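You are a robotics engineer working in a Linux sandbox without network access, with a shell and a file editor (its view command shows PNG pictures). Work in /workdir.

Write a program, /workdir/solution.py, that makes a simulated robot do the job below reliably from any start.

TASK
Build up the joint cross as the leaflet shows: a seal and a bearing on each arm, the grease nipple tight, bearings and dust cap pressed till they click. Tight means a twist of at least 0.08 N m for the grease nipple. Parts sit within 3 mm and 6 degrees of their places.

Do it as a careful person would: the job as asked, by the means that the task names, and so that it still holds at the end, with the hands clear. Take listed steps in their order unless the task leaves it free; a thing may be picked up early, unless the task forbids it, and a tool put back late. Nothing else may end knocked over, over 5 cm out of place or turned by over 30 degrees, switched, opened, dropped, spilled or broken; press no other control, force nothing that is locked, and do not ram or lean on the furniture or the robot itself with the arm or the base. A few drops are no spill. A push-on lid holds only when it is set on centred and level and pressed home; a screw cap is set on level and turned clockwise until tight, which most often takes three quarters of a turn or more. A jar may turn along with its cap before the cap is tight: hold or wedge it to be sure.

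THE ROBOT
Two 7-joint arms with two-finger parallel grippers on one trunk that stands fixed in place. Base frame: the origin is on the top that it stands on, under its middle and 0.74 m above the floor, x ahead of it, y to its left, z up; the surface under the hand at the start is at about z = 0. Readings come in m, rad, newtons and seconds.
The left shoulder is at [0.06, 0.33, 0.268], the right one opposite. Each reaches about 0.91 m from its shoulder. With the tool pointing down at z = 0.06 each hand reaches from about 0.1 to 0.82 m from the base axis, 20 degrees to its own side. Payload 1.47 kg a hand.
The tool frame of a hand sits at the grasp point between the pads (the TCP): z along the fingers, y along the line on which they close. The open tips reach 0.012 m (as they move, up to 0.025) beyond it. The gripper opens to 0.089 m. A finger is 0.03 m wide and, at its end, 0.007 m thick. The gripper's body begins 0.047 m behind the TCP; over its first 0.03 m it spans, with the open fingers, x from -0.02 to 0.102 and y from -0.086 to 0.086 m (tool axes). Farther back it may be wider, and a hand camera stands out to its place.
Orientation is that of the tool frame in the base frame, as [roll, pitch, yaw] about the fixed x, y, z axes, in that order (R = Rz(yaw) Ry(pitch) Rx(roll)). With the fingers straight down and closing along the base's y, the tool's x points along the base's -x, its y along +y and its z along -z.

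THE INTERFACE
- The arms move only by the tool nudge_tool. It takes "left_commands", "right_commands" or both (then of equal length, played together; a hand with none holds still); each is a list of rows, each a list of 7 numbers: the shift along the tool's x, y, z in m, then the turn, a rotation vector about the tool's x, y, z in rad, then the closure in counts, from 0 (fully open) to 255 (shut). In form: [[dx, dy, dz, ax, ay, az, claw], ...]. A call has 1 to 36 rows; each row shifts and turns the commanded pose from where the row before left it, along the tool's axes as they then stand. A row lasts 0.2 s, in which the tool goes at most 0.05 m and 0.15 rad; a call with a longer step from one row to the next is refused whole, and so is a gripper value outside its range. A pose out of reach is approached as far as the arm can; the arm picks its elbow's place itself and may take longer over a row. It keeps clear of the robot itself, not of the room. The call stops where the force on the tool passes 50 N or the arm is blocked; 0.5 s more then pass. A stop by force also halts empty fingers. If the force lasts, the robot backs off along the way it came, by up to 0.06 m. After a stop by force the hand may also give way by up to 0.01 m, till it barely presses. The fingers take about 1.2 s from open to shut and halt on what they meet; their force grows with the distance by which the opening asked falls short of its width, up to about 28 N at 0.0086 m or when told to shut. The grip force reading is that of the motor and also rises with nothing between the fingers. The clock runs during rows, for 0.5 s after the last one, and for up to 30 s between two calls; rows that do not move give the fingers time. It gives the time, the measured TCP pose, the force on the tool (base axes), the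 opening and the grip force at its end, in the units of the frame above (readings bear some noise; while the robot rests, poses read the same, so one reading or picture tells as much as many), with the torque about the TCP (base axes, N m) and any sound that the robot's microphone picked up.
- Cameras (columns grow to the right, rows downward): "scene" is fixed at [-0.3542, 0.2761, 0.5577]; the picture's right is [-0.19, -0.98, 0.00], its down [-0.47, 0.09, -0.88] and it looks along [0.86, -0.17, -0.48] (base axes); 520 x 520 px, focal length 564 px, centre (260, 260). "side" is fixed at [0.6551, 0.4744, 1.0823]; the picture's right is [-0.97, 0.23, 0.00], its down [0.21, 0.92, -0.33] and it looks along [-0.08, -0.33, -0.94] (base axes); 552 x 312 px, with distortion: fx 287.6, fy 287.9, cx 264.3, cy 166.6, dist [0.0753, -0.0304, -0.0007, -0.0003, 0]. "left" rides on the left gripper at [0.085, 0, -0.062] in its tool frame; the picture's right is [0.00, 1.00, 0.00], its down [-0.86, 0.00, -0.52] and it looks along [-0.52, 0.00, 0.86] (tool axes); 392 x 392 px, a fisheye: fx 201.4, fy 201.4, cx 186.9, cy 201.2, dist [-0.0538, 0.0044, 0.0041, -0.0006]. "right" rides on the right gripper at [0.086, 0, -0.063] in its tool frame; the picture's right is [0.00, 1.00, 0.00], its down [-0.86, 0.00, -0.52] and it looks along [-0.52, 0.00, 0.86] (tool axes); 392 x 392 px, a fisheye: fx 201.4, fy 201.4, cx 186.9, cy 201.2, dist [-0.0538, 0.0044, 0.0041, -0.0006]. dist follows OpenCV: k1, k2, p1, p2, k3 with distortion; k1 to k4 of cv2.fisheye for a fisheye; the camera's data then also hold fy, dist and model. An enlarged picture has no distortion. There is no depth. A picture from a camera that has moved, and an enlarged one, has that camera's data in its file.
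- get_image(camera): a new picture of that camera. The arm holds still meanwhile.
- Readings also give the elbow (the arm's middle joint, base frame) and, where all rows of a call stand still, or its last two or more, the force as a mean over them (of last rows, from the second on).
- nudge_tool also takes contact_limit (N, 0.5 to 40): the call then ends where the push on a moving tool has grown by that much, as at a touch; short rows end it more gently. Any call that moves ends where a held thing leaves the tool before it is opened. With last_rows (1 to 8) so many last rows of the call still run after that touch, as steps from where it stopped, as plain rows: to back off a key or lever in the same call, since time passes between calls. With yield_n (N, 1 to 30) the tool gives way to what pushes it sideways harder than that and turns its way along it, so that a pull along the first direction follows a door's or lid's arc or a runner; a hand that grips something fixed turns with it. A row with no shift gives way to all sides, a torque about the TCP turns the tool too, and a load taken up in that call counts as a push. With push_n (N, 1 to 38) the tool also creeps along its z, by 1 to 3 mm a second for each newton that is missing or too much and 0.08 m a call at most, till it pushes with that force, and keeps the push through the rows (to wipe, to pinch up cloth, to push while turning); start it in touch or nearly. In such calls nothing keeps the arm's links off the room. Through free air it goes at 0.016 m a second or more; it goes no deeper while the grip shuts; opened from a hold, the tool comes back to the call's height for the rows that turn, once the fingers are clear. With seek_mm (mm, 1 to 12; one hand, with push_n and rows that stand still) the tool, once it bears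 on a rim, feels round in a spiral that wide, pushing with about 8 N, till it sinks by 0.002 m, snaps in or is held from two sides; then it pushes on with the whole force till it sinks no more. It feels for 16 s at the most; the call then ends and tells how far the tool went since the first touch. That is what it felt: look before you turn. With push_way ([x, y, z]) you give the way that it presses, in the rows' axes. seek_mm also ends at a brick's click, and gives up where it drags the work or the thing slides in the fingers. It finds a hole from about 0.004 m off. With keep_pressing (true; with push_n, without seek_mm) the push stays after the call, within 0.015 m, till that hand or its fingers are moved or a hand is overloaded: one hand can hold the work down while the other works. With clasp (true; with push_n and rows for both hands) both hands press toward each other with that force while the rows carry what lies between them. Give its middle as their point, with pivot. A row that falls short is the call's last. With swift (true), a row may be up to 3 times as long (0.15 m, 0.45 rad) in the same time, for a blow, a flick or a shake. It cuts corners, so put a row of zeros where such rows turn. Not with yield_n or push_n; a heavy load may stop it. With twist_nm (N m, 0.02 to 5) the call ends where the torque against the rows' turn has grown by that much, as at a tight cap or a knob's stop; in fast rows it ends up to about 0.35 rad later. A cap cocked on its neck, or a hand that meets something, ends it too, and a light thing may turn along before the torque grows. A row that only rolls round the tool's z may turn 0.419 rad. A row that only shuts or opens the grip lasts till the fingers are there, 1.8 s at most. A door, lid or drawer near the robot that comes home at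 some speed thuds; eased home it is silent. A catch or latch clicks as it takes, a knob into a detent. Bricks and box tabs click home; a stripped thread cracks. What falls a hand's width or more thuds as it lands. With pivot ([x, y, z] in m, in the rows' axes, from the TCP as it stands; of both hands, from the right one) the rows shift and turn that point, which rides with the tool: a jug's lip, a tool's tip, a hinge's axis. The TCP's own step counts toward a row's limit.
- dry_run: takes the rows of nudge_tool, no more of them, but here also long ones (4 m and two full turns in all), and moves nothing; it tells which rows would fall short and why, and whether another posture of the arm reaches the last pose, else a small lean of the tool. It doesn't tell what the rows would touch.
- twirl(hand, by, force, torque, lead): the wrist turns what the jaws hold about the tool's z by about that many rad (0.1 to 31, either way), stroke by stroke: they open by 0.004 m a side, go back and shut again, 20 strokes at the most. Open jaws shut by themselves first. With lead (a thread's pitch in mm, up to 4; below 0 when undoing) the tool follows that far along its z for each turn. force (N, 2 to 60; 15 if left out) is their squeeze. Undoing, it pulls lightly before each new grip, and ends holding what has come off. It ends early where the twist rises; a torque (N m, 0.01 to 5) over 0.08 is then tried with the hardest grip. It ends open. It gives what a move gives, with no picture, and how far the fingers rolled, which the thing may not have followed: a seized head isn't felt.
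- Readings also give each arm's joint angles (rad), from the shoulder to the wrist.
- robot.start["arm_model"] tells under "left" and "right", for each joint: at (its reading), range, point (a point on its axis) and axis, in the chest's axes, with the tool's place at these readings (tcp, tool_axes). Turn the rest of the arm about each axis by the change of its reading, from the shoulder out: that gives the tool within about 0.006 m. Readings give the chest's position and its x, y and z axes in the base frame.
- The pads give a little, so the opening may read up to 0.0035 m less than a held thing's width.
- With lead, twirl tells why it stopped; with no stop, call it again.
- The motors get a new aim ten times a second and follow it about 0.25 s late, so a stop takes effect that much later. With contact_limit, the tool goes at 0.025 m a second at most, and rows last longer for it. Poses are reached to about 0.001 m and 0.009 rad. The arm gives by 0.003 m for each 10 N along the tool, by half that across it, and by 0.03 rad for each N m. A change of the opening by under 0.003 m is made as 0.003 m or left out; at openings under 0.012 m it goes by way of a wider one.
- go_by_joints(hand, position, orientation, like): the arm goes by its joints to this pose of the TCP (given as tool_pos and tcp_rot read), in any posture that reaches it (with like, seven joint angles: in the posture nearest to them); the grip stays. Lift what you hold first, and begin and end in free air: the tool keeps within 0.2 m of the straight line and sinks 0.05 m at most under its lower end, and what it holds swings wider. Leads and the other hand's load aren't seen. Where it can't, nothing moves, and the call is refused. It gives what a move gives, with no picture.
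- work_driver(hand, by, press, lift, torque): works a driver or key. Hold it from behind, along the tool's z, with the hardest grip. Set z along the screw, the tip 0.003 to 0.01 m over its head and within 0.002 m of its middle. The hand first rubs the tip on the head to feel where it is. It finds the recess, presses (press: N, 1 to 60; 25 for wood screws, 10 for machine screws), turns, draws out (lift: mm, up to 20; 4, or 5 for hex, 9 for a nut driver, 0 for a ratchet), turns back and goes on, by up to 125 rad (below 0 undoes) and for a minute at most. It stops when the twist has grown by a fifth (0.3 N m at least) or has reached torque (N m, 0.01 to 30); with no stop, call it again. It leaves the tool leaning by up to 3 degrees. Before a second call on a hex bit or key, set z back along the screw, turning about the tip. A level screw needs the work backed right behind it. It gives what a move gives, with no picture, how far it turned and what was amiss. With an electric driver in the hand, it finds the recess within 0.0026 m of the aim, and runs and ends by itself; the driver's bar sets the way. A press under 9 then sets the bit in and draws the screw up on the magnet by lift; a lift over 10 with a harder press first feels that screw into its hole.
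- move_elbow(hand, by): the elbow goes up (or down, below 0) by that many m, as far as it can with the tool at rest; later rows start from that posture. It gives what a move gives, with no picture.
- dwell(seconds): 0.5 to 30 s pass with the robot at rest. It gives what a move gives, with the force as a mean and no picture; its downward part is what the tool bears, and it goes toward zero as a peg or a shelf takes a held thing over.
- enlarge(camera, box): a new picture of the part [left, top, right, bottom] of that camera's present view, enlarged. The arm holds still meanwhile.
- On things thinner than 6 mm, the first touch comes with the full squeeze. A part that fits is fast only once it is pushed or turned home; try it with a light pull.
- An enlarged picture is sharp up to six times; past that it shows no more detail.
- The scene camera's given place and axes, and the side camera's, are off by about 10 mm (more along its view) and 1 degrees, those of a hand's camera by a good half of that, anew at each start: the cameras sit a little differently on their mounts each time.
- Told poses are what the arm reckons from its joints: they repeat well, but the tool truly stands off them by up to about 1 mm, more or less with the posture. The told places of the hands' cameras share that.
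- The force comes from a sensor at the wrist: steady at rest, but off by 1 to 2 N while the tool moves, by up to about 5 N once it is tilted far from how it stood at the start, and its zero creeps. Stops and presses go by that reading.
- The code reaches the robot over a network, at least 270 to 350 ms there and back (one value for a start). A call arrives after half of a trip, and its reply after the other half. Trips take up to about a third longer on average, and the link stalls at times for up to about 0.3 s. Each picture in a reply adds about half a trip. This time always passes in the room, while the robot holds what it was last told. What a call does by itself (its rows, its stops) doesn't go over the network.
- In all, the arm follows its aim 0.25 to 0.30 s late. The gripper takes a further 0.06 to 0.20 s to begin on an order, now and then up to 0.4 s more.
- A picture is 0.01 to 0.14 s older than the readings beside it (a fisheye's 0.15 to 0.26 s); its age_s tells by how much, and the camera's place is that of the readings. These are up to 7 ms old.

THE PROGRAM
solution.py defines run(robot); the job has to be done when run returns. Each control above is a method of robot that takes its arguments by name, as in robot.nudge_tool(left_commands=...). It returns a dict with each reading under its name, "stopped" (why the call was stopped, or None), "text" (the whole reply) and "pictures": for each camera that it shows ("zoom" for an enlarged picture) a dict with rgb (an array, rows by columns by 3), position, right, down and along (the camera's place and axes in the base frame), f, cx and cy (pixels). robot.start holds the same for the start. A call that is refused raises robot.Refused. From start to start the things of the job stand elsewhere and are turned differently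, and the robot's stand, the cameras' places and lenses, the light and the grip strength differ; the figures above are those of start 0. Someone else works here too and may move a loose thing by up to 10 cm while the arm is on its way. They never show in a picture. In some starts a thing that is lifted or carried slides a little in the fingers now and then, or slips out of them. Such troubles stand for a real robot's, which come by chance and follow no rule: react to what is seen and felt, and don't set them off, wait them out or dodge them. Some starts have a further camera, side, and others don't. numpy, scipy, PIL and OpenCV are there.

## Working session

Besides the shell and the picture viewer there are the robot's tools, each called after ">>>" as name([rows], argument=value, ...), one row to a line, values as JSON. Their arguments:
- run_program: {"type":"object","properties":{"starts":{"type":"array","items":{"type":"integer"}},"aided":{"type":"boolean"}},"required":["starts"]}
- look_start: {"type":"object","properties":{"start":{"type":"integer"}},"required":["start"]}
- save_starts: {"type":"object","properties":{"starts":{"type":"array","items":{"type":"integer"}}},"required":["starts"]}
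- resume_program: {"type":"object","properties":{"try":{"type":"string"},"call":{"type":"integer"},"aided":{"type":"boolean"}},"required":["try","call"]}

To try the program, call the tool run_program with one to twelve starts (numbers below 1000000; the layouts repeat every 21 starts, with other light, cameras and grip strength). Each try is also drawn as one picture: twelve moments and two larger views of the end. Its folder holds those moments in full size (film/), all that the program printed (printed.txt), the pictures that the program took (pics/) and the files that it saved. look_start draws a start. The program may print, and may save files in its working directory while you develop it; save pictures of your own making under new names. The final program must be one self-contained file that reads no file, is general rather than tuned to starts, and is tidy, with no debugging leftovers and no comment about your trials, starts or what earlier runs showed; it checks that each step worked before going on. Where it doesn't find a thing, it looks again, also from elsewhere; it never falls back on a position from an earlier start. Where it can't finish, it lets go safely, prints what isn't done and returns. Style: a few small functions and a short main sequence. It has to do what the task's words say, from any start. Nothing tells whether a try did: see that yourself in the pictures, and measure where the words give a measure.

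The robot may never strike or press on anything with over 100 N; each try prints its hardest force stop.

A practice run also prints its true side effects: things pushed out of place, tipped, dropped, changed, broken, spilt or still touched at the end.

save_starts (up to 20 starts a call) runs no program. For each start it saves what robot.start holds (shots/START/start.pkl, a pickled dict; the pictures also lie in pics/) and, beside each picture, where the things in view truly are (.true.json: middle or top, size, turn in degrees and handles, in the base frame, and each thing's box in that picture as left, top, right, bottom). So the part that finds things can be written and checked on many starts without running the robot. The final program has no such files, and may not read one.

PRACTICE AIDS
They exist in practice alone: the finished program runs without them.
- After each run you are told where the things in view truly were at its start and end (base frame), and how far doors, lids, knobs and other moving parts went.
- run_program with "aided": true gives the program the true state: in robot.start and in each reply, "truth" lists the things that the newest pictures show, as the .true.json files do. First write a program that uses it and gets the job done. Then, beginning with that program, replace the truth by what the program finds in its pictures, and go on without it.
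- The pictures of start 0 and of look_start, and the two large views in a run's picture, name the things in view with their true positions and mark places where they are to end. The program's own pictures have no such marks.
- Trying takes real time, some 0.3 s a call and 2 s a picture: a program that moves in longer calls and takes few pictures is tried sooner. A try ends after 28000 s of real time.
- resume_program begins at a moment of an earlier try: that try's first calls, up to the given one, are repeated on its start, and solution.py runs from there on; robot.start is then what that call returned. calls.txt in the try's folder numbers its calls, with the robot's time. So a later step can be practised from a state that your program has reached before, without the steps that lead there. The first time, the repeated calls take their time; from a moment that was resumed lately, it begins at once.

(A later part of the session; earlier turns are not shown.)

```bash
cd /workdir && cat src/a_geometry* src/b_kinematics* src/d_arm*
```

```text
"""Builds up a joint cross: four seals, four bearings, the grease nipple and its dust cap.

Poses are 4 x 4 matrices in the base frame. A round part's own z is its axis, pointing the way
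that it goes on. Things are found coarsely by their colours and then measured by their edges.
"""
from collections import namedtuple
from copy import copy
from functools import cache
from itertools import product

import cv2
import numpy as np
from numpy.linalg import inv, norm
from scipy.sparse.csgraph import dijkstra
from scipy.spatial.distance import cdist
from scipy.spatial.transform import Rotation

X, Y, Z = np.eye(3)


class Trouble(Exception):
    """A step didn't work and may be tried again."""


# ---------------------------------------------------------------- geometry

def unit(v):
    return v / np.maximum(norm(v, axis=-1, keepdims=True), 1e-12)


def heading(angle):
    return np.array([np.cos(angle), np.sin(angle), 0.0])


def pose(place=(0, 0, 0), turn=(0, 0, 0)):
    T = np.eye(4)
    T[:3, :3], T[:3, 3] = Rotation.from_rotvec(turn).as_matrix(), place
    return T


def frame(place, z, x):
    """The pose with this z axis whose x axis is as near to x as it can be."""
    T, y = pose(place), unit(np.cross(z, x))
    T[:3, :3] = np.c_[np.cross(y, unit(z)), y, unit(z)]
    return T


def shifted(T, by):
    return pose(by) @ T


def turn_of(T):
    return Rotation.from_matrix(T[:3, :3]).as_rotvec()


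def carry(T, points):
    return points @ np.swapaxes(T[..., :3, :3], -1, -2) + T[..., None, :3, 3]


def gap_between(A, B):
    """How far apart two poses are, with 0.1 rad counted as 0.01 m."""
    return norm(A[:3, 3] - B[:3, 3]) + .1 * norm(turn_of(inv(A) @ B))


def spins(T, step):
    return [T @ pose(turn=angle * Z) for angle in np.radians(np.arange(0, 360, step))]


def headings(T, step):
    """The pose turned on the spot, about the vertical."""
    return [S @ pose(-T[:3, 3]) @ T for S in spins(pose(T[:3, 3]), step)]


def moved(T, balls):
    return np.c_[carry(T, balls[:, :3]), balls[:, 3]]


def chain(*nodes, gap):
    """Points along a polyline, at most `gap` apart. Further columns are interpolated too."""
    nodes = np.array(nodes, float)
    legs = [np.linspace(a, b, int(norm((b - a)[:3]) / gap) + 1, endpoint=False) for a, b in zip(nodes, nodes[1:])]
    return np.vstack(legs + [nodes[-1]])


def varied(costs, points, penalty, n):
    """The indices of up to n cheap points. Lying within a unit or so of an earlier one costs the penalty."""
    chosen = []
    for _ in range(min(n, len(costs))):
        chosen.append(np.argmin(costs))
        costs = costs + penalty * np.exp(-norm(points - points[chosen[-1]], axis=1))
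    return chosen


def solid(T, *half):
    """A box (three half sizes), a cylinder along z (radius, half length) or a ball (radius)."""
    return T, half


def placed(T, solids):
    return [(T @ S, half) for S, half in solids]


def distance(solids, points, horizon=0.12):
    """Signed distance from each point to the nearest solid, capped at the horizon."""
    flat = points.reshape(-1, 3)
    out = np.full(len(flat), horizon)
    square = (flat ** 2).sum(1)
    for T, half in solids:
        middle = T[:3, 3]
        near = np.nonzero(square - 2 * flat @ middle + middle @ middle < (norm(half) + horizon) ** 2)[0]
        if len(near):
            d = np.abs((flat[near] - middle) @ T[:3, :3]).T
            if len(half) < 3:
                d = np.array([np.hypot(d[0], d[1]), d[2]] if len(half) == 2 else [norm(d, axis=0)])
            d = d - np.array(half)[:, None]
            out[near] = np.minimum(out[near], norm(np.maximum(d, 0), axis=0) + np.minimum(d.max(0), 0))
    return out.reshape(points.shape[:-1])


# ---------------------------------------------------------------- the arms' kinematics and bulk

# The right arm, in modified DH terms (a, alpha, d). The left one is its mirror image.
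LINKS = [pose([a, 0, 0], [np.radians(alpha), 0, 0]) @ pose([0, 0, d]) for a, alpha, d in (
    (0, 0, .268), (0, -90, 0), (0, 90, .293), (.0525, 90, 0), (.0775, 90, .3425), (0, 90, 0), (.076, -90, .097))]
SENSE = np.array([1, 1, 1, -1, 1, 1, 1])
LOWEST = np.array([-3.0, -1.95, -3.0, 0.42, -3.0, -1.55, -2.97])
HIGHEST = np.array([3.0, 2.0, 3.0, 3.05, 3.0, 3.0, 2.97])
SHOULDER = np.array([.06, -.33, .268])
MIRROR = {'right': np.eye(4), 'left': np.diag([1., -1, 1, 1])}
LINK_BALLS = [chain(*nodes, gap=.05) for nodes in (
    [(0, 0, -.21, .051), (0, 0, 0, .055), (0, .068, 0, .055)],
    [(0, 0, .07, .057), (0, -.11, .068, .057), (0, -.11, 0, .057), (0, -.19, 0, .057)],
    [(0, 0, -.1, .052), (.052, .02, 0, .052), (.05, -.07, 0, .052)],
    [(0, 0, .066, .054), (.08, -.074, .065, .054), (.078, -.08, 0, .054), (.0775, -.18, 0, .054)],
    [(0, 0, -.17, .048), (0, .042, -.12, .04), (0, .068, -.065, .037), (0, .058, 0, .043)],
    [(0, 0, -.05, .046), (0, 0, .01, .049), (.076, -.005, 0, .047), (.076, .08, 0, .046)])]
MAST = [solid(pose([0, 0, .04]), .05, .042), solid(pose([-.03, 0, .09]), .093, .027, .013),
        solid(pose([-.015, 0, .1], -.32 * Y) @ pose(.45 * Z), .032, .45), solid(pose([-.3, 0, .93]), .08, .11, .07),
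        solid(pose([.06, .33, 0]), .064, .011), solid(pose([.06, -.33, 0]), .064, .011)]
TRUNK_BALLS = np.vstack([chain((0, 0, .04, .055), (-.015, 0, .1, .03), (-.3, 0, .95, .03), gap=.03), (.06, .33, .01, .062), (.06, -.33, .01, .062)])
COLUMN, OPEN = 5, .0887


def tip_reach(width):
    """How far the finger tips stand beyond the TCP at this opening."""
    return np.sqrt(.055 ** 2 - (width / 2 - .009) ** 2) - .0299


def hand_balls(width):
    """The gripper and its camera as balls (x, y, z, radius) in the tool frame."""
    tip, half = tip_reach(width), width / 2
    finger = [(x, half + r, tip - back, r) for back, r, n in ((.0035, .0035, 5), (.01, .0035, 5), (.019, .006, 3), (.03, .007, 3))
              for x in np.linspace(r - .015, .015 - r, n)]
    finger += [(x, half + y, tip - .0015, .0015) for x in (-.0135, .0135) for y in (.0015, .0055)]
    finger += [(0, half + .014, tip - .043, .018), (0, half + .026, tip - .062, .019), (0, .047 + half / 2, -.07, .019),
               (0, .02, -.07, .029)]
    body = [(0, 0, -.1, .043), (0, 0, -.13, .046), (.086, 0, -.064, .028), (.07, 0, -.1, .024), (.05, 0, -.125, .022),
            (-.045, 0, -.11, .018)]
    return np.vstack([finger, np.multiply(finger, [1, -1, 1, 1]), body])


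def link_poses(q):
    """Poses of the right arm's seven links and of its tool, for rows of joint angles."""
    angles = np.atleast_2d(q) * SENSE + np.pi * (SENSE < 0)
    T, spin, out = pose(SHOULDER * [1, 1, 0]), np.tile(np.eye(4), (len(angles), 1, 1)), []
    for link, c, s in zip(LINKS, np.cos(angles.T), np.sin(angles.T)):
        spin[:, 0, 0], spin[:, 0, 1], spin[:, 1, 0], spin[:, 1, 1] = c, -s, s, c
        T = T @ link @ spin
        out.append(T)
    return out + [T @ pose(.15 * Z)]


def tool_poses(side, q):
    return MIRROR[side] @ link_poses(q)[-1] @ MIRROR[side]


def arm_balls(side, q, hand):
    """Middles (one set for each row of angles) and radii of the balls that cover an arm."""
    T, M = link_poses(q), MIRROR[side]
    middles = [carry(M @ link, balls[:, :3]) for link, balls in zip(T, LINK_BALLS)] + [carry(M @ T[-1] @ M, hand[:, :3])]
    return np.concatenate(middles, 1), np.concatenate([balls[:, 3] for balls in LINK_BALLS + [hand]])


def clearance(side, q, hand, solids):
    """For each row of angles, the least gaps round the arm, the hand's body, and the fingers with their load."""
    middles, radii = arm_balls(side, q, hand)
    link = np.repeat(np.arange(7), [len(balls) for balls in LINK_BALLS + [hand]])
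    bulky = (radii > .017) & (np.arange(len(radii)) >= COLUMN)
    gaps = np.minimum(distance(solids, middles, .1), middles[..., 2]) - radii
    i, j = np.nonzero(bulky & (link >= 5) & (link - link[:, None] >= 3) & (radii[:, None] > .017))
    own = norm(middles[:, i] - middles[:, j], axis=2) - radii[i] - radii[j]
    return np.c_[np.minimum(gaps[:, bulky & (link < 6)].min(1), own.min(1)), gaps[:, bulky & (link == 6)].min(1), gaps[:, radii <= .017].min(1)]


def reach(side, goals, q, rounds=18):
    """Joint angles near q for each goal, with the elbow's joint kept, and whether they reach it."""
    goals, q, free = MIRROR[side] @ goals @ MIRROR[side], np.array(q, float), [0, 1, 3, 4, 5]
    for step in range(rounds + 1):
        T = link_poses(q)
        place, way = T[-1][:, :3, 3], T[-1][:, :3, 2]
        miss = np.c_[goals[:, :3, 3] - place, .25 * (goals[:, :3, 2] - way)]
        if step == rounds:
            break
        axes = np.stack([T[j][:, :3, 2] * SENSE[j] for j in free], 1)
        levers = place[:, None] - np.stack([T[j][:, :3, 3] for j in free], 1)
        J = np.concatenate([np.cross(axes, levers), .25 * np.cross(axes, way[:, None])], 2)
        move = np.linalg.solve(J @ J.transpose(0, 2, 1) + 1e-4 * np.eye(5), J @ miss[..., None])[..., 0]
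        q[:, free] += move / np.maximum(1, 2 * np.abs(move).max(1, keepdims=True))
        q[:, :6] = np.clip(q[:, :6], LOWEST[:6], HIGHEST[:6])
    across = np.einsum('ni,nij->jn', goals[:, :3, 0], T[-1][:, :3, :2])
    q[:, 6] = (q[:, 6] + np.arctan2(across[1], across[0]) + np.pi) % (2 * np.pi) - np.pi
    return q, (norm(miss, axis=1) < 5e-4) & (np.abs(q[:, 6]) < HIGHEST[6])


def postures(side, goals):
    """Many postures for each goal: the goals' indices and the joint angles."""
    shapes = np.array(list(product([0, -.35, .35, -.75, .75], [(0, 1.3), (1.5, 1.3), (-1.5, 1.3), (0, -.5)])), object)
    index = np.repeat(np.arange(len(goals)), len(shapes))
    wrist = carry(MIRROR[side], goals[index, :3, 3] - .2 * goals[index, :3, 2]) - SHOULDER
    far = np.hypot(wrist[:, 0], wrist[:, 1])
    elbow, (roll, bend) = np.tile(shapes[:, 0], len(goals)).astype(float), np.tile(np.stack(shapes[:, 1]), (len(goals), 1)).T
    seeds = np.c_[np.arctan2(wrist[:, 1], wrist[:, 0]) - elbow, 2 * far - .7, elbow, 3.2 - 3 * far, roll, bend, 0 * far]
    q, ok = reach(side, goals[index], np.clip(seeds, LOWEST, HIGHEST))
    index, q = index[ok], q[ok]
    single = np.unique(np.c_[index, np.round(q * 4)], axis=0, return_index=True)[1]
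    return index[single], q[single]


def route(side, start, goal, hand, solids, margin=.03):
    """Joint angles to pass through from start to goal (a lazy road map), or None."""
    weight = np.array([1, 1, .8, .8, .4, .4, .2])
    ends = np.array([start, goal])
    tight = clearance(side, ends, hand, solids) - .002

    def free(q):
        wanted = np.minimum(margin, (tight + .03 * cdist(q * weight, ends * weight)[..., None]).min(1))
        return (clearance(side, q, hand, solids) >= wanted).all(1)

    def passable(a, b):
        return free(np.linspace(a, b, int(norm((a - b) * weight) / .025) + 3)).all()

    random, nodes, judged = np.random.default_rng(0), ends, {}
    for spread in (0, .25, .45, .45, .8):
        if spread:
            along = random.uniform(-.3, 1.3, (400, 1)).clip(0, 1)
            new = start + along * (goal - start) + random.normal(size=(400, 7)) * spread * random.uniform(.1, 1.3, (400, 1))
            new = np.clip(new, LOWEST, HIGHEST)
            nodes = np.vstack([nodes, new[free(new)][:150]])
        cost = cdist(nodes * weight, nodes * weight) ** 2 + .05
        for _ in range(100):
            for (i, j), ok in judged.items():
                cost[i, j] = cost[j, i] = cost[i, j] if ok else np.inf
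            before = dijkstra(cost, indices=1, return_predecessors=True)[1]
            if before[0] < 0:
                break
            path = [0]
            while path[-1] != 1:
                path.append(before[path[-1]])
            for i, j in set(zip(path, path[1:])) - set(judged):
                judged[i, j] = passable(nodes[i], nodes[j])
            if all(judged[leg] for leg in zip(path, path[1:])):
                stops = [0]
                while stops[-1] != 1:
                    stops.append(next(j for j in path[::-1] if judged.get((stops[-1], j)) or passable(nodes[stops[-1]], nodes[j])))
                return nodes[stops]
    return None


def ways(side, paths, hand, solids):
    """Postures in which an arm can follow each path (a row of poses): index, first angles, cost."""
    paths, least, ample = np.array(paths), np.array([.01, .003, .0004]), np.array([.04, .015, .004])
    middles = carry(paths, hand[:, :3])
    index = np.nonzero((np.minimum(distance(solids, middles, .05), middles[..., 2]) > hand[:, 3]).all((1, 2)))[0]
    if not len(index):
        return index, np.zeros((0, 7)), np.zeros(0)
    which, q = postures(side, paths[index, -1])
    index, gaps, strain = index[which], np.tile(ample, (len(q), 1)), np.zeros(len(q))
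    for goals in paths.transpose(1, 0, 2, 3)[::-1]:
        if len(q):
            new, ok = reach(side, goals[index], q, rounds=7)
            gaps = np.minimum(gaps, clearance(side, new, hand, solids))
            cramps = np.c_[.8 - new[:, 3], .35 - np.abs(new[:, 5]), .6 - 3 * np.minimum(new - LOWEST, HIGHEST - new).min(1)]
            strain = np.maximum(strain, np.maximum(cramps, 0).sum(1))
            ok &= (np.abs(new - q).max(1) < .9) & (gaps > least).all(1)
            index, q, gaps, strain = index[ok], new[ok], gaps[ok], strain[ok]
    return index, q, (1 - gaps / ample) @ [2, .8, .8] + strain + .4 * np.abs(q[:, 2]) + .1 * np.abs(q[:, 4]) + .3 * (q[:, 5] < 0)


# ---------------------------------------------------------------- moving an arm

class Arm:
    """One arm with its latest readings.

    `aim` is the pose that it was last told to keep, `bias` what its told places are off by, and `idle` the
    force that it last felt in free air. It may have a `part` in a `hold`, at the pose `held` in the tool frame.
    """

    def __init__(self, robot, side):
        self.robot, self.side = robot, side
        self.claw, self.mount, self.lens = 0, MOUNT, robot.start['pictures'][side]
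        self.bias, self.calibrated, self.clicks = np.zeros(3), False, 0
        self.parking = self.idle = self.part = self.held = self.hold = None
        self.read(robot.start)
        self.aim = self.pose

    def read(self, reply):
        def reading(name):
            return np.array(reply[f'{self.side}_{name}'], float)

        self.pose = pose(reading('tool_pos') + self.bias, Rotation.from_euler('xyz', reading('tcp_rot')).as_rotvec())
        self.q, self.width = reading('joint angles'), float(reading('grip_width'))
        self.force, self.torque = reading('wrist_force'), reading('wrist_torque')
        self.stopped, self.text = reply.get('stopped'), reply.get('text', '')
        self.clicks += 'snap' in (reply.get('heard') or '')

    def hand(self):
        return np.vstack([hand_balls(self.width)] + ([moved(self.held, self.part.kind.balls)] if self.part else []))

    def balls(self, q=None):
        middles, radii = arm_balls(self.side, self.q if q is None else q, self.hand())
        return np.c_[middles[0], radii]

    def close_up(self, place, radius):
        """An enlarged picture of the ball of this radius round a place."""
        wide = View(self.lens, self)
        pixel, far = wide.project(place)
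        if not np.isfinite(far):
            raise Trouble('the place to be looked at is out of view')
        half = max(self.lens['f'] * radius / far, wide.size[0] / 12)
        box = np.clip(np.r_[pixel - half, pixel + half], 0, wide.size[0]).round().astype(int).tolist()
        return View(self.robot.enlarge(camera=self.side, box=box)['pictures']['zoom'], self)

    def rows(self, steps, **options):
        rows = [[*map(float, step), self.claw] for step in steps]
        self.read(self.robot.nudge_tool(**{self.side + '_commands': rows}, **options))
        if self.stopped or 'push_n' in options or 'yield_n' in options or 'out of reach' in self.text:
            self.aim = self.pose

    def slide(self, goal, step=.02, rest=0, **options):
        """Goes straight to the goal. Tells whether it got there with no stop."""
        start, shift, turn = self.aim, goal[:3, 3] - self.aim[:3, 3], turn_of(inv(self.aim) @ goal)
        n = min(int(max(norm(shift) / step, norm(turn) / .12)) + 1, 36 - rest)
        steps = [np.r_[shift / n @ (start @ pose(turn=turn * i / n))[:3, :3], turn / n] for i in range(n)]
        self.aim = goal
        self.rows(steps + [np.zeros(6)] * rest, **options)
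        return not self.stopped and norm(self.pose[:3, 3] - goal[:3, 3]) < .008

    def settle(self, goal):
        """Comes to rest at a pose in free air, and makes up for what the aim is off by."""
        for _ in range(3):
            self.slide(goal, rest=2)
            miss = inv(self.pose) @ goal
            if norm(miss[:3, 3]) < .0005 and norm(turn_of(miss)) < .012:
                break
            self.aim = self.pose
        self.idle = self.force

    def feel(self, goal, way, force):
        """Goes on from rest by small steps, giving way sideways, till a click or a force. Gives how far short it ended."""
        clicks = self.clicks
        for _ in range(30):
            felt, short = self.force - self.idle, (goal - self.pose)[:3, 3] @ way
            push = -felt @ way
            if short < .0005 or push > force or self.clicks > clicks or self.stopped:
                break
            ahead, aside = min(short + .0003, .0003 * (force + 2 - push), .004), felt + push * way
            self.slide(shifted(self.aim, ahead * way + .0003 * aside * ramp(norm(aside) - 1.2, 1)), step=.002)
        return short

    def ease_off(self, way):
        self.slide(shifted(self.pose, -.0005 * way), step=.004)

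    def holding(self):
        return self.part is not None and self.width > .002 and abs(self.width - self.hold.width) < .0042

    def toward_pads(self):
        """The way from the held part's middle to the nearest point of the pads."""
        middle = self.held[:3, 3]
        return self.pose[:3, :3] @ unit(np.clip(middle, [-.015, -1, -1], [.015, 1, tip_reach(self.width)]) - middle)

    def rest(self):
        self.read(self.robot.dwell(seconds=.6))

    def grip(self, width):
        self.claw = int(np.clip(round(255 * (1 - width / OPEN)), 0, 255))
        self.rows([np.zeros(6)])

    def swing(self, q):
        """Goes by the joints to a posture, in stages short enough to keep to the way checked, and gently with a load."""
        stages = np.linspace(self.q, q, 9)
        way, turn = tool_poses(self.side, stages), np.abs(q - self.q)[:6].max()
        places, goal = way[:, :3, 3], shifted(way[-1], self.bias)
        bulge, length = norm(places - np.linspace(places[0], places[-1], 9), axis=1).max(), norm(np.diff(places, axis=0), axis=1).sum()
        if bulge > .045 or turn > 1.5 or self.part and length > .07:
            self.swing(stages[4])
            return self.swing(q)
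        try:
            self.read(self.robot.go_by_joints(
                hand=self.side, position=places[-1].tolist(), like=q.tolist(),
                orientation=Rotation.from_matrix(goal[:3, :3]).as_euler('xyz').tolist()))
            self.aim = self.pose if self.stopped else goal
        except self.robot.Refused:
            if length > .07 or turn > .4 or not self.slide(goal, rest=2):
                raise
        if self.stopped:
            raise Trouble(f'the {self.side} arm was stopped on its way')
```

```bash
cd /workdir && cat src/c_vision* src/e_parts*
```

```text
# ---------------------------------------------------------------- seeing

MOUNT = frame([.0855, 0, -.0625], [-.5175, 0, .8557], Y)
BENCH, NOT_BENCH, BLUE, GREEN, RED, YELLOW, PALE, DARK = range(8)


def ramp(value, width):
    return np.clip(.5 + value / width, 0, 1)


class View:
    """A picture with its camera. One from a hand camera is placed by the tool's pose and the mount."""

    def __init__(self, picture, arm=None):
        self.data, self.arm = picture, arm
        self.light = cv2.GaussianBlur(picture['rgb'].astype('f4'), (0, 0), .7) + 10
        self.size = np.array(self.light.shape[1::-1])
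        self.depth, self.classes, self.fingers = np.full(self.light.shape[:2], 9, 'f4'), None, []
        if arm:
            self.tool, tip, side = arm.pose, tip_reach(arm.width), arm.width / 2
            self.fingers = placed(arm.pose, [solid(pose([0, s * (side + .0065), tip - .04]), .016, .007, .041) for s in (1, -1)])
            if picture.get('model') == 'fisheye':
                self.depth[int(.82 * self.size[1]):] = 0

    def camera(self):
        return self.tool @ self.arm.mount if self.arm else frame(self.data['position'], self.data['along'], self.data['right'])

    def project(self, points, camera=None):
        """Pixels of the points, and their distances (infinite for those outside the picture)."""
        data, camera = self.data, self.camera() if camera is None else camera
        v = (points - camera[:3, 3]) @ camera[:3, :3]
        off = np.maximum(np.hypot(v[..., 0], v[..., 1]), 1e-9)
        angle, k = np.arctan2(off, v[..., 2]), data.get('dist', (0, 0))
        r = angle if data.get('model') == 'fisheye' else np.tan(np.minimum(angle, 1.1))
        pixels = v[..., :2] * (data['f'] * r * (1 + k[0] * r ** 2 + k[1] * r ** 4) / off)[..., None] + [data['cx'] - .5, data['cy'] - .5]
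        inside = (angle < 1.0) & ((pixels > 2) & (pixels < self.size - 3)).all(-1)
        return pixels, np.where(inside, np.hypot(off, v[..., 2]), np.inf)

    def hide(self, balls):
        """Marks what lies behind these balls (x, y, z, radius) as unseen."""
        middles, radii = balls[:, :3], balls[:, 3]
        far = norm(middles - self.camera()[:3, 3], axis=1)
        ahead = (middles - self.camera()[:3, 3]) @ self.camera()[:3, 2] > .3 * far
        for pixel, d, r in zip(self.project(middles[ahead])[0], far[ahead], radii[ahead]):
            if d > 1.2 * r:
                cover = np.full_like(self.depth, 9)
                cv2.circle(cover, pixel.astype(int).tolist(), int(self.data['f'] * np.arcsin(r / d)) + 2, d - r, -1)
                np.minimum(self.depth, cover, out=self.depth)

    def without(self, balls):
        self.colours()
        view = copy(self)
        view.depth = self.depth.copy()
        view.hide(balls)
        return view

    def tinted(self, colour):
        """This view with no other edges than those of one colour."""
        view = copy(self)
        view.light = 100 + 100 * cv2.GaussianBlur(self.colours()[..., [colour] * 3], (0, 0), 1.5)
        return view

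    def colours(self):
        """How much each pixel is of each colour class, judged against the bench's own blue."""
        if self.classes is None:
            r, g, b = np.moveaxis(np.log(self.light), -1, 0)
            tint = np.dstack([r - g, b - g, g])
            bluish = tint[(b - r > .09) & (g - r > .05) & (b - g > -.03) & (g > 4.3)]
            bench = np.median(bluish, 0) if len(bluish) > 500 else [-.16, .1, 4.9]
            u, v, light = np.moveaxis(tint - np.float32(bench), -1, 0)
            plain = ramp(.11 - np.hypot(u, v), .07) * ramp(light + .6, .3)
            self.classes = np.dstack([
                plain, 1 - plain, ramp(v - u - .22, .2) * ramp(v - .08, .1), ramp(-u - v - .25, .2) * ramp(.08 - u, .1),
                ramp(u + .45 * v - .28, .2), ramp(-v - .62, .2) * ramp(.28 - u - .45 * v, .2) * ramp(u - .1, .1),
                ramp(u - .1, .08) * ramp(light + .1, .3), ramp(-light - .5, .4)])
        return self.classes

    def edges(self, reach):
        """How plainly an edge runs within so many pixels of each pixel, for each of eight directions."""
        dx, dy = (cv2.Sobel(np.log(self.light), -1, *order, scale=1 / 8) for order in ((1, 0), (0, 1)))
        slopes = np.dstack([norm(dx * np.sin(angle) - dy * np.cos(angle), axis=2) for angle in np.arange(8) * np.pi / 8])
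        plain = np.clip((slopes - 2 * np.roll(slopes, 4, 2) - .015) / .06, 0, 1).astype('f4')
        near = cv2.dilate(plain, cv2.getStructuringElement(cv2.MORPH_ELLIPSE, (2 * int(reach) + 1,) * 2))
        return cv2.GaussianBlur(near, (0, 0), reach / 2)


def marks(colour, weight, points):
    """Points of a thing at which a colour is expected (or, with a weight below 0, is not)."""
    points = np.reshape(points, (-1, 3))
    return np.c_[points, np.full(len(points), colour), np.full(len(points), weight / len(points))]


def grid(xs, ys, zs):
    return np.array(list(product(*map(np.atleast_1d, (xs, ys, zs)))), float)


def disc(middle, radius, step):
    span = np.arange(-radius, radius + step / 2, step)
    places = grid(span, span, 0)
    return places[norm(places, axis=1) < radius + step / 2] + middle


def likeness(views, pattern, poses):
    """How well the views show a pattern of marks at each pose: at most the sum of its good weights."""
    points, colour = carry(poses, pattern[:, :3]), pattern[:, 3].astype(int)
    total, seen = 0, .3
    for view in views:
        pixels, far = view.project(points)
        column, row = np.moveaxis(np.clip(pixels + .5, 0, view.size - 1).astype(int), -1, 0)
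        weight = (far < view.depth[row, column]) * np.minimum(1 / far ** 2, 12)
        total, seen = total + weight * view.colours()[row, column, colour], seen + weight
    return total / seen @ pattern[:, 4]


def search(views, pattern, places, step, turns=24, rest=np.eye(4)):
    """The pose on the bench, near one of the places, at which the pattern fits best, and its likeness."""
    def poses(tried):
        T = np.tile(np.eye(4), (len(tried), 1, 1))
        T[:, :3, :3], T[:, :2, 3] = Rotation.from_rotvec(tried[:, 2:] * Z).as_matrix(), tried[:, :2]
        return T @ rest

    def scores(tried):
        parts = np.array_split(tried, len(tried) * len(pattern) // 100000 + 1)
        return np.concatenate([likeness(views, pattern, poses(part)) for part in parts])

    if not len(places):
        return rest, -1
    random, spread = np.random.default_rng(0), np.array([step, step, 2 * np.pi / turns])
    best = np.c_[np.repeat(np.array(places)[:, :2], turns, 0), np.tile(np.arange(turns) * spread[2], len(places))]
    for shrink, keep in ((.4, 150), (.3, 80), (.2, 40), (.15, 20), (.1, 10), (.06, 5), (.04, 3), (.02, 1)):
        best = best[np.argsort(-scores(best))[:keep]]
        n = 6 + 400 // keep
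        tried = best[:, None] + random.normal(size=(len(best), n, 3)) * spread * shrink * (np.arange(n) > 0)[:, None]
        best = tried[np.arange(len(best)), scores(tried.reshape(-1, 3)).reshape(-1, n).argmax(1)]
    return poses(best)[0], scores(best)[0]


class Turned:
    """A turned body for edge fitting: a closed profile of (radius, z) points swept round z."""

    def __init__(self, profile, facets=36, at=np.eye(4), scale=(1, 1, 1), smooth=False, edges=True):
        profile, self.facets = np.array(profile, float), facets
        self.to_own = inv(at @ np.diag([*scale, 1]))
        self.cell = np.ptp(profile, axis=0) / 100
        self.corner = profile.min(0) - 5 * self.cell
        section = cv2.fillPoly(np.zeros((111, 111), 'u1'), [np.round((profile - self.corner) / self.cell).astype('i4')], 1)
        self.section = cv2.erode(section, np.ones((3, 3), 'u1')) > 0
        around = np.array([heading((k + .5) * 2 * np.pi / facets) for k in range(facets)])
        mesh = carry(inv(self.to_own), profile[:, :1, None] * around + profile[:, 1:, None] * Z)
        along, across = np.roll(mesh, -1, 0) - mesh, np.roll(mesh, -1, 1) - mesh
        normals = unit(np.cross(across + np.roll(across, -1, 0), along))
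        self.edges = np.zeros((0, 13))
        for i, k, (way, leg, sharp) in product(range(len(profile) * edges), range(facets), ((0, across, not smooth), (1, along, facets < 9))):
            length, other = norm(leg[i, k]), normals[i, k - 1] if way else normals[i - 1, k]
            if length > 1e-4 and profile[i, 0] + way * profile[(i + 1) % len(profile), 0] > 0:
                n = min(int(length / .003) + 1, 14)
                points = mesh[i, k] + np.outer(np.arange(n) + .5, leg[i, k] / n)
                self.edges = np.vstack([self.edges, np.c_[points, np.tile(np.r_[unit(leg[i, k]), normals[i, k], other, sharp], (n, 1))]])

    def contains(self, points):
        x, y, z = np.moveaxis(carry(self.to_own, points), -1, 0)
        half = np.pi / self.facets
        radius = np.hypot(x, y) * np.cos((np.arctan2(y, x) + half) % (2 * half) - half) / np.cos(half)
        i, j = np.moveaxis(np.clip(np.round((np.stack([radius, z], -1) - self.corner) / self.cell), 0, 110).astype(int), -1, 0)
        return self.section[j, i]


def outline(model, T, view, camera, blockers):
    """The creases and silhouettes that a view shows: points and tangents in the model's frame, and their share."""
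    edges, eye = np.vstack([body.edges for body in model]), carry(inv(T), camera[None, :3, 3])[0]
    ray = unit(eye - edges[:, :3])
    one, two = (edges[:, 6:9] * ray).sum(1) > 0, (edges[:, 9:12] * ray).sum(1) > 0
    keep = ((one != two) | (one & two & (edges[:, 12] > 0))) & (np.abs((edges[:, 3:6] * ray).sum(1)) < .96)
    edges, ray = edges[keep], ray[keep]
    sight = edges[:, None, :3] + ray[:, None] * np.r_[.0012, .0025, .004:.1:.0025][:, None]
    plain = ~np.any([body.contains(sight).any(1) for body in model], 0)
    edges, sight = edges[plain], sight[plain]
    points = carry(T, edges[:, :3])
    shown = ((distance(view.fingers + list(blockers), carry(T, sight), .001) > 0).all(1) & (points[:, 2] > -.002)
             & np.isfinite(view.project(points, camera)[1]))
    return edges[shown, :3], edges[shown, 3:6], shown.sum() / max(len(shown), 1)


def nearest_edges(view, camera, points, tangents, span):
    """For each point: the pixel of the likeliest edge within `span` m, the normal, the strength, the scale."""
    pixels, far = view.project(points, camera)
    along = unit(view.project(points + 1e-4 * tangents, camera)[0] - pixels)
    normal, scale = along[:, ::-1] * [-1, 1], view.data['f'] / np.median(far)
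    span = max(span * scale, 1.6)
    steps = np.arange(-int(2 * span) - 3, int(2 * span) + 4) / 2
    line = (pixels[:, None] + normal[:, None] * steps[:, None]).astype('f4')
    profile = sum(cv2.remap(view.light, line + np.float32(k * along[:, None]), None, cv2.INTER_LINEAR,
                            borderMode=cv2.BORDER_REPLICATE) for k in (-1.5, 0, 1.5)) / 3
    slope = norm(profile[:, 2:] - profile[:, :-2], axis=2) / profile.mean((1, 2))[:, None]
    peaks = slope[:, 1:-1] * (slope[:, 1:-1] >= np.maximum(slope[:, 2:], slope[:, :-2]))
    best, each = np.argmax(np.sqrt(peaks) * np.exp(-.6 * (steps[2:-2] / span) ** 2), 1), np.arange(len(points))
    a, b, c = (slope[each, best + k] for k in range(3))
    shift = steps[2:-2][best] + np.clip(.25 * (a - c) / np.minimum(a - 2 * b + c, -1e-6), -.5, .5)
    return pixels + normal * shift[:, None], normal, np.clip((peaks[each, best] - .025) / .08, 0, 1), scale


def fit(model, T, views, slack, blockers=(), axes=np.eye(4), mount_slack=0, spans=(.003, .002, .0012, .0007, .0005), start=0):
    """Moves a model, by about `slack` along and round the given axes, till its edges lie on those seen.

    With `mount_slack`, the hand camera's mount is moved too. The model may also swell a little, as blur
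    makes it do. Gives the pose, the mount's change and the share of the outline that was found.
    """
    prior, pivot = np.r_[slack, np.zeros(6) + mount_slack, .006], shifted(axes, T[:3, 3] - axes[:3, 3])
    values, found, own = np.r_[np.zeros(6) + start, np.zeros(7)], 0, inv(pivot) @ T

    def unpack(values):
        x = values * prior
        return pivot @ pose(x[:3], x[3:6]) @ own, pose(x[6:9], x[9:12]), 1 + x[12]

    def misses(values):
        place, change, swell = unpack(values)
        return np.concatenate([((view.project(carry(place, swell * points), view.camera() @ change)[0] - pixels) * normal).sum(1)
                               / max(1, .0002 * scale) for view, points, pixels, normal, _, scale in seen])

    for span in spans:
        (place, change, swell), seen, shown = unpack(values), [], 0
        for view in views:
            points, tangents, share = outline(model, place, view, view.camera() @ change, blockers)
            if len(points) > 5 and share > .1:
                shown = max(shown, min(share / .35, 1))
                edges = nearest_edges(view, view.camera() @ change, carry(place, swell * points), tangents @ place[:3, :3].T, span)
                seen.append((view, points, *edges))
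        if not seen:
            return T, np.eye(4), 0
        normals, strength = (np.concatenate([item[k] for item in seen]) for k in (3, 4))
        miss, rarity = misses(values), np.mean((normals @ normals.T) ** 8 + .05, 1) ** -1
        rarity = rarity / rarity.mean()
        slope = np.stack([(misses(values + step) - miss) / .01 if free else 0 * miss for step, free in zip(.01 * np.eye(13), prior)], 1)
        step = np.zeros(13)
        for _ in range(8):
            weight = rarity * strength ** 2 / (1 + ((miss + slope @ step) / max(.5, span / .001)) ** 2) * min(1, 60 * len(seen) / len(miss))
            step = -np.linalg.solve(slope.T * weight @ slope + np.eye(13), slope.T * weight @ miss + values)
        values = values + step
        found = shown * np.mean(rarity * (np.abs(misses(values)) < 1.2) * np.minimum(2 * strength, 1))
    return *unpack(values)[:2], found


def scan(model, guesses, views, offsets):
    """Shifts each guess by the offset at which most of its outline runs along edges. Gives the likeliest first."""
    scores = np.zeros((len(guesses), len(offsets)))
    for view in views:
        edges = view.edges(.0015 * view.data['f'] / norm((view.camera() - guesses[0])[:3, 3]))
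        for score, T in zip(scores, guesses):
            points, tangents, _ = outline(model, shifted(T, offsets.mean(0)), view, view.camera(), ())
            some = np.random.default_rng(0).permutation(len(points))[:60]
            points, tangents = carry(T, points[some]), tangents[some] @ T[:3, :3].T
            along = view.project(points + 1e-4 * tangents)[0] - view.project(points)[0]
            direction = np.round(np.arctan2(along[:, 1], along[:, 0]) * 8 / np.pi).astype(int) % 8
            column, row = np.moveaxis(np.clip(view.project(points + offsets[:, None])[0] + .5, 0, view.size - 1).astype(int), -1, 0)
            rarity = 1 / (np.bincount(direction, minlength=8)[direction] + 4)
            score += edges[row, column, direction] @ rarity / (rarity.sum() + .3)
    return [shifted(guesses[k], offsets[scores[k].argmax()]) for k in np.argsort(-scores.max(1))]


def best_fit(model, guesses, views, slack, blockers, axes=np.eye(4), scatters=(.7, .7, 1, 1, 1.5, 1.5, 2, 2, 3)):
    """The best fit from several guesses, tried from further off if none is good: pose and share found."""
    random, fits = np.random.default_rng(0), [fit(model, T, views, slack, blockers, axes)[::2] for T in guesses]
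    likeliest = [guesses[k] for k in np.argsort([-found for _, found in fits])[:3]]
    for scatter in scatters:
        if max(found for _, found in fits) < .78:
            fits += [fit(model, T, views, slack, blockers, axes, start=scatter * random.normal(size=6))[::2] for T in likeliest]
    return max(fits, key=lambda item: item[1])


# ---------------------------------------------------------------- the things of the job

def rod(radius, low, high, **how):
    return Turned([(0, low), (radius, low), (radius, high), (0, high)], **how)


def block(length, width, low, high, **how):
    return rod(.5 ** .5, low, high, facets=4, scale=(length, width, 1), **how)


def loop(radius, z, n=16):
    return np.array([radius * heading(2 * np.pi * k / n) + z * Z for k in range(n)])


def border(x, y, z, gap):
    return chain((x, y, z), (-x, y, z), (-x, -y, z), (x, -y, z), (x, y, z), gap=gap)[1:]


def holds(down, closing, width, *ways_in):
    """Tool poses on a part, with the camera either way round.

    A way in gives the lean from `down`, and how far down and aside the pads' lower corner then is.
    """
    square, poses = frame(0, down, np.cross(closing, down)), []
    for lean, depth, aside in ways_in:
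        T = square @ pose([aside, 0, depth], lean * Y) @ pose([-.015 if lean < 0 else .015, 0, -tip_reach(width)])
        poses += spins(T, 180)
    return poses


def bulk(kind):
    return (norm(kind.balls[:, :3], axis=1) + kind.balls[:, 3]).max()


def either_way(*ways_in):
    return [(sign * lean, depth, sign * aside) for lean, depth, aside in ways_in for sign in ((1, -1) if lean else (1,))]


# A hold: tool poses on the part, the degrees between like ones round its axis, the openings on the way
# in, on the part and to let go, whether the part can be fitted from it or only moved, and its drawback.
Hold = namedtuple('Hold', 'tools step opening width release fitting cost')
# How a part goes on: its seats on the cross, how far short of one it is let go, how far it has gone on
# by then, and the tool poses, opening and force with which empty fingers drive it home.
Joint = namedtuple('Joint', 'seats short depth tools opening force')
# A kind of thing: colour marks, ways to rest on the bench (the handiest first), edges, and its bulk as solids and as balls.
Kind = namedtuple('Kind', 'name marks rests model solids balls holds joint', defaults=((), None))

AXIS_Z, TOP_Z = .078, .1123
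TRUNNIONS = [frame(AXIS_Z * Z, -heading(np.pi / 4 + k * np.pi / 2), Z) for k in range(4)]
BOARD = pose([0, -.098, 0], 1.04 * X) @ pose(.15 * Y)
SLOTS = {name: [frame([x, y, z], -Y, Z) for x in (-.05, .05)] for name, y, z in (('seal', -.04, .037), ('bearing', .035, .0378))}
BEARING_PROFILE = [(0, -.0134), (.029, -.0134), (.03, -.0124), (.03, -.0025), (.03, -.0007), (.03, .0124), (.029, .0134),
                   (.0262, .0134), (0, .0134)]
PEG = frame([.024, 0, .0335], -Z, X)
SHUT_TIPS = holds(-Z, Y, 0, (0, -.001, -.015), (.3, -.001, 0), (.6, -.001, 0), (.9, -.001, 0))

BENCH_MARKS = np.vstack([marks(BENCH, weight, border(.7 + out, .42 + out, 0, .1))
                         for out, weight in ((-.1, .3), (-.04, .3), (-.012, .4), (.015, -.4), (.045, -.3), (.1, -.3))])
WALLS = [solid(pose([0, .94, .5]), 1.5, .5, 1.5), solid(pose([-1.21, 0, .5]), .5, 1.5, 1.5), solid(pose(1.32 * Z), 2, 2, .5)]

LEAFLET = Kind(
    'leaflet', np.vstack([marks(colour, weight, carry(BOARD, points)) for colour, weight, points in (
        (PALE, .5, border(.198, .138, 0, .04)), (PALE, -.3, border(.228, .168, 0, .04)), (BENCH, -.5, border(.15, .09, 0, .05)),
        (DARK, .3, np.vstack([loop(.015, 0, 6) + [.127, -.087, 0], loop(.008, 0, 3) + [-.022, -.065, 0]])),
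        (GREEN, .3, np.vstack([grid([-.05, -.025, 0], -.116, 0), grid([-.17, -.15, -.13], .022, 0)])))]),
    [np.eye(4), pose(.08 * Z, -1.69 * X) @ pose(-.1325 * Z)], [],
    [solid(BOARD, .215, .155, .008), solid(np.eye(4), .215, .1, .006)],
    moved(BOARD, np.c_[grid(np.linspace(-.19, .19, 9), np.linspace(-.13, .13, 7), 0), np.full(63, .032)]))
CROSS = Kind(
    'cross', np.vstack([marks(GREEN, 1, border(.066, .066, .0095, .015)), marks(GREEN, -.7, border(.088, .088, .005, .02)),
                        marks(DARK, .3, loop(.018, .1, 8)), marks(PALE, .15, [carry(T, -.062 * Z[None]) for T in TRUNNIONS])]),
    [np.eye(4)],
    [Turned([(0, -.0754), (.0186, -.0754), (.0207, -.0733), (.0207, -.046), (.0263, -.046), (.0263, -.005), (0, -.005)], at=T)
     for T in TRUNNIONS]
    + [block(.15, .15, 0, .0095), rod(.0052, .105, TOP_Z, facets=20), rod(.025, .01, .05, edges=False),
       Turned([(.041 * np.sin(a), AXIS_Z - .0335 * np.cos(a)) for a in np.linspace(0, np.pi, 12)], edges=False)],
    [solid(np.eye(4), .075, .075, .0105), solid(pose(.02 * Z), .032, .03), solid(pose(AXIS_Z * Z), .0343), solid(pose(AXIS_Z * Z), .034, .022)]
    + [solid(T, radius, half) for T in TRUNNIONS[:2] for radius, half in ((.0207, .0754), (.0263, .046))],
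    np.array([[0, 0, AXIS_Z, .04]] + [[*carry(T, -out * Z[None])[0], .022] for T in TRUNNIONS for out in (.045, .063)]))
CRADLE = Kind(
    'cradle', np.vstack([marks(RED, .5, [carry(T, loop(.0255, 0, 12)) for T in SLOTS['seal']]),
                         marks(RED, -.3, [carry(T, loop(.0255, 0, 6)) for T in SLOTS['bearing']]),
                         marks(PALE, .8, border(.089, .059, .008, .02)), marks(PALE, -.6, border(.105, .075, .002, .02))]),
    [np.eye(4)], [block(.19, .13, 0, .008)],
    [solid(np.eye(4), .095, .065, .008)] + [solid(pose([*T[:2, 3], 0]), .026, .018, .015) for T in SLOTS['seal'] + SLOTS['bearing']],
    np.c_[loop(1, .008, 4) * [.085, .05, 1], np.zeros(4)])
HOLDER = Kind(
    'holder', np.vstack([marks(BLUE, 1, border(.038, .014, .026, .012)), marks(BLUE, -.3, border(.06, .035, .013, .02)),
                         marks(BENCH, .15, border(.06, .035, .013, .02)), marks(YELLOW, .3, carry(PEG, loop(.003, -.004, 4)))]),
    [np.eye(4)], [block(.09, .04, 0, .026)], [solid(np.eye(4), .045, .02, .026)], np.array([[-.035, 0, .026, 0]]))
SEAL = Kind(
    'seal', np.vstack([marks(RED, 1.1, loop(.0255, 0)), marks(RED, -.4, loop(.036, 0)), marks(RED, -.3, loop(.012, 0, 6))]),
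    [frame(.029 * Z, X, Z), frame(.005 * Z, Z, X)], [Turned([(.0224, -.005), (.0288, -.005), (.0288, .005), (.0224, .005)])],
    [solid(np.eye(4), .0288, .005)], np.c_[loop(.024, 0), np.full(16, .007)],
    [Hold([holds(-X, closing, .01, (0, .003, -.0522))[0] for closing in (Z, -Z)], 15, .03, .01, .0177, True, 0),
     Hold(holds(-X, Z, .01, (0, -.0221, -.015)), 15, .03, .01, .0177, True, 1.5),
     Hold([pose(.0256 * Y) @ T for T in holds(-Z, Y, .0064, *either_way(
         (1.05, .003, .002), (.78, .003, 0), (.4, .003, -.004), (.2, .002, -.008)))], 15, .02, .0064, .016, False, .2)],
    Joint([T @ pose(-.051 * Z) for T in TRUNNIONS], .0155, .0139, holds(-X, Y, .0447, (0, .0054, -.035)), .0447, 8))
BEARING = Kind(
    'bearing', np.vstack([marks(NOT_BENCH, 1.3, np.vstack([loop(.025, .009), loop(.025, -.009), loop(.012, 0, 8)])),
                          marks(NOT_BENCH, -1.1, np.vstack([loop(.042, .024), loop(.042, -.024)]))]
                         + [marks(colour, -.8, loop(.02, 0, 8)) for colour in (BLUE, GREEN, RED)]),
    [frame(.0133 * Z, -Z, X), frame(.0298 * Z, X, Z), frame(.0133 * Z, Z, X)], [Turned(BEARING_PROFILE)],
    [solid(np.eye(4), .03, .0135)], np.c_[np.vstack([loop(.018, 0, 10), [0, 0, 0]]), np.full(11, .016)],
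    [Hold(holds(-X, Y, .06, *either_way((0, .007, -.015), (.4, .012, -.008), (.8, .012, 0), (1.15, .014, .003)))
          + [T for down in (Z, -Z) for T in holds(down, Y, .06, (.78, .009, -.002), (.4, .009, -.009))], 15, .076, .06, .072, True, 0),
     Hold(holds(-X, Z, .027, (0, -.005, -.015), (0, -.015, -.015)), 10, .047, .0267, .045, False, .2)],
    Joint([T @ pose(-.07 * Z) for T in TRUNNIONS], 0, .0187, holds(-X, Y, 0, (0, .006, -.0433)), 0, 32))
NIPPLE = Kind(
    'grease nipple', np.vstack([marks(YELLOW, .7, grid(0, 0, np.linspace(-.008, .01, 5))), marks(BENCH, -.5, grid(0, 0, np.linspace(-.011, .011, 6))),
                                marks(YELLOW, -.5, grid(0, [-.016, .016], [-.012, 0, .012])), marks(BENCH, .4, grid(0, [-.015, .015], [-.012, 0, .012]))]),
    [frame(.0085 * Z, X, Z)],
    [rod(.0098, -.0051, .0051, facets=6), Turned([(0, .002), (.00475, .002), (.00475, .0123), (.0037, .0133), (0, .0133)], 24),
     Turned([(0, -.0156), (.0018, -.0156), (.0033, -.0138), (.0031, -.012), (.0021, -.0102), (.0024, -.0085), (.004, -.006), (0, -.004)],
            24, smooth=True)],
    [solid(np.eye(4), .0098, .0051), solid(pose(-.001 * Z), .0048, .0145)], np.array([[0, 0, z, .011] for z in (-.006, .004)]),
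    [Hold(holds(-X, Y, .0197, (.1, .0068, -.0258))[1:], 60, .03, .0197, .03, True, 0),
     Hold(holds(-X, Y, .0197, *either_way(*[(lean, .0066, .018 * lean - .015) for lean in (0, .2, .4, .6, .8)])), 60, .03, .0197, .03, False, .2),
     Hold([pose(turn=rock * Y) @ T for rock in (0, .09, -.09) for T in holds(-X, Z, .0293, (0, .005, -.005), (0, .005, -.025), *either_way(
         (.1, .0055, -.005), (.1, .0055, -.015), (.1, .0075, -.025), *[(lean, .006, .018 * lean - .014) for lean in (0, .25, .4, .55, .7)]))],
         60, .04, .0293, .04, False, .8),
     Hold([pose(turn=sign * skew * X) @ T for sign in (1, -1) for skews, ways_in in (
         ((.25, .4, .55), [(0, .0068, -.005), (0, .0068, -.015), (0, .0068, -.025), *[(lean, .0068, aside) for lean, aside in (
             (.12, -.017), (.12, -.005), (.25, -.01), (.25, -.004), (.4, -.005), (.55, -.0025), (.7, -.001), (.85, .0005))]]),
         ((.7, .85, 1, 1.2), [(0, .0068, -.015), (.12, .0068, -.013)]))
         for skew in skews for T in holds(-X, Y, .0225, *either_way(*ways_in))], 60, .035, .022, .035, False, 2.4),
     Hold(holds(-X, Y, .0197, (1.15, .0068, -.0008))[:1], 60, .03, .0197, .03, True, 3.2)],
    Joint([frame(.1175 * Z, -Z, X)], .004, .0042, holds(Z, Y, .018, (0, -.001, -.015))[:1], .03, 5))
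CAP = Kind(
    'dust cap', np.vstack([marks(YELLOW, 1, loop(.003, 0, 6)), marks(YELLOW, -.7, loop(.016, 0, 8))]),
    [frame(.0075 * Z, -Z, X), frame(.007 * Z, X, Z), frame(.0075 * Z, Z, X)],
    [Turned([(0, -.0075), (.0055, -.0075), (.007, -.0055), (.007, .0075), (.0044, .0075), (.0036, .0067), (0, .0067)], 24)],
    [solid(np.eye(4), .007, .0075)], np.array([[0, 0, 0, .011]]),
    [Hold(holds(Z, Y, .0136, (0, .0045, -.015), *[(lean, .0055, aside) for lean, aside in (
        (.4, -.007), (.6, -.003), (.72, -.001), (.82, 0), (.92, 0), (1.03, .001), (1.15, .002))])
        + holds(-X, Y, .0136, (.1, .0052, -.026), (.78, .0052, -.006), (.78, .0052, 0), (-.78, .0052, 0))
        + holds(-Z, Y, .0136, (.4, .0058, -.0225), (.4, .0055, -.007)), 15, .03, .0136, .026, True, 0),
     Hold(holds(-X, Z, .015, (0, .005, -.005), (0, .005, -.025), *either_way((.4, .0055, -.007), (.8, .0055, 0))), 15, .028, .015, .026, False, .2)],
    Joint([frame(.1312 * Z, -Z, X)], 0, .0094, holds(Z, Y, 0, (0, -.0075, -.015))[:1], 0, 22))
```

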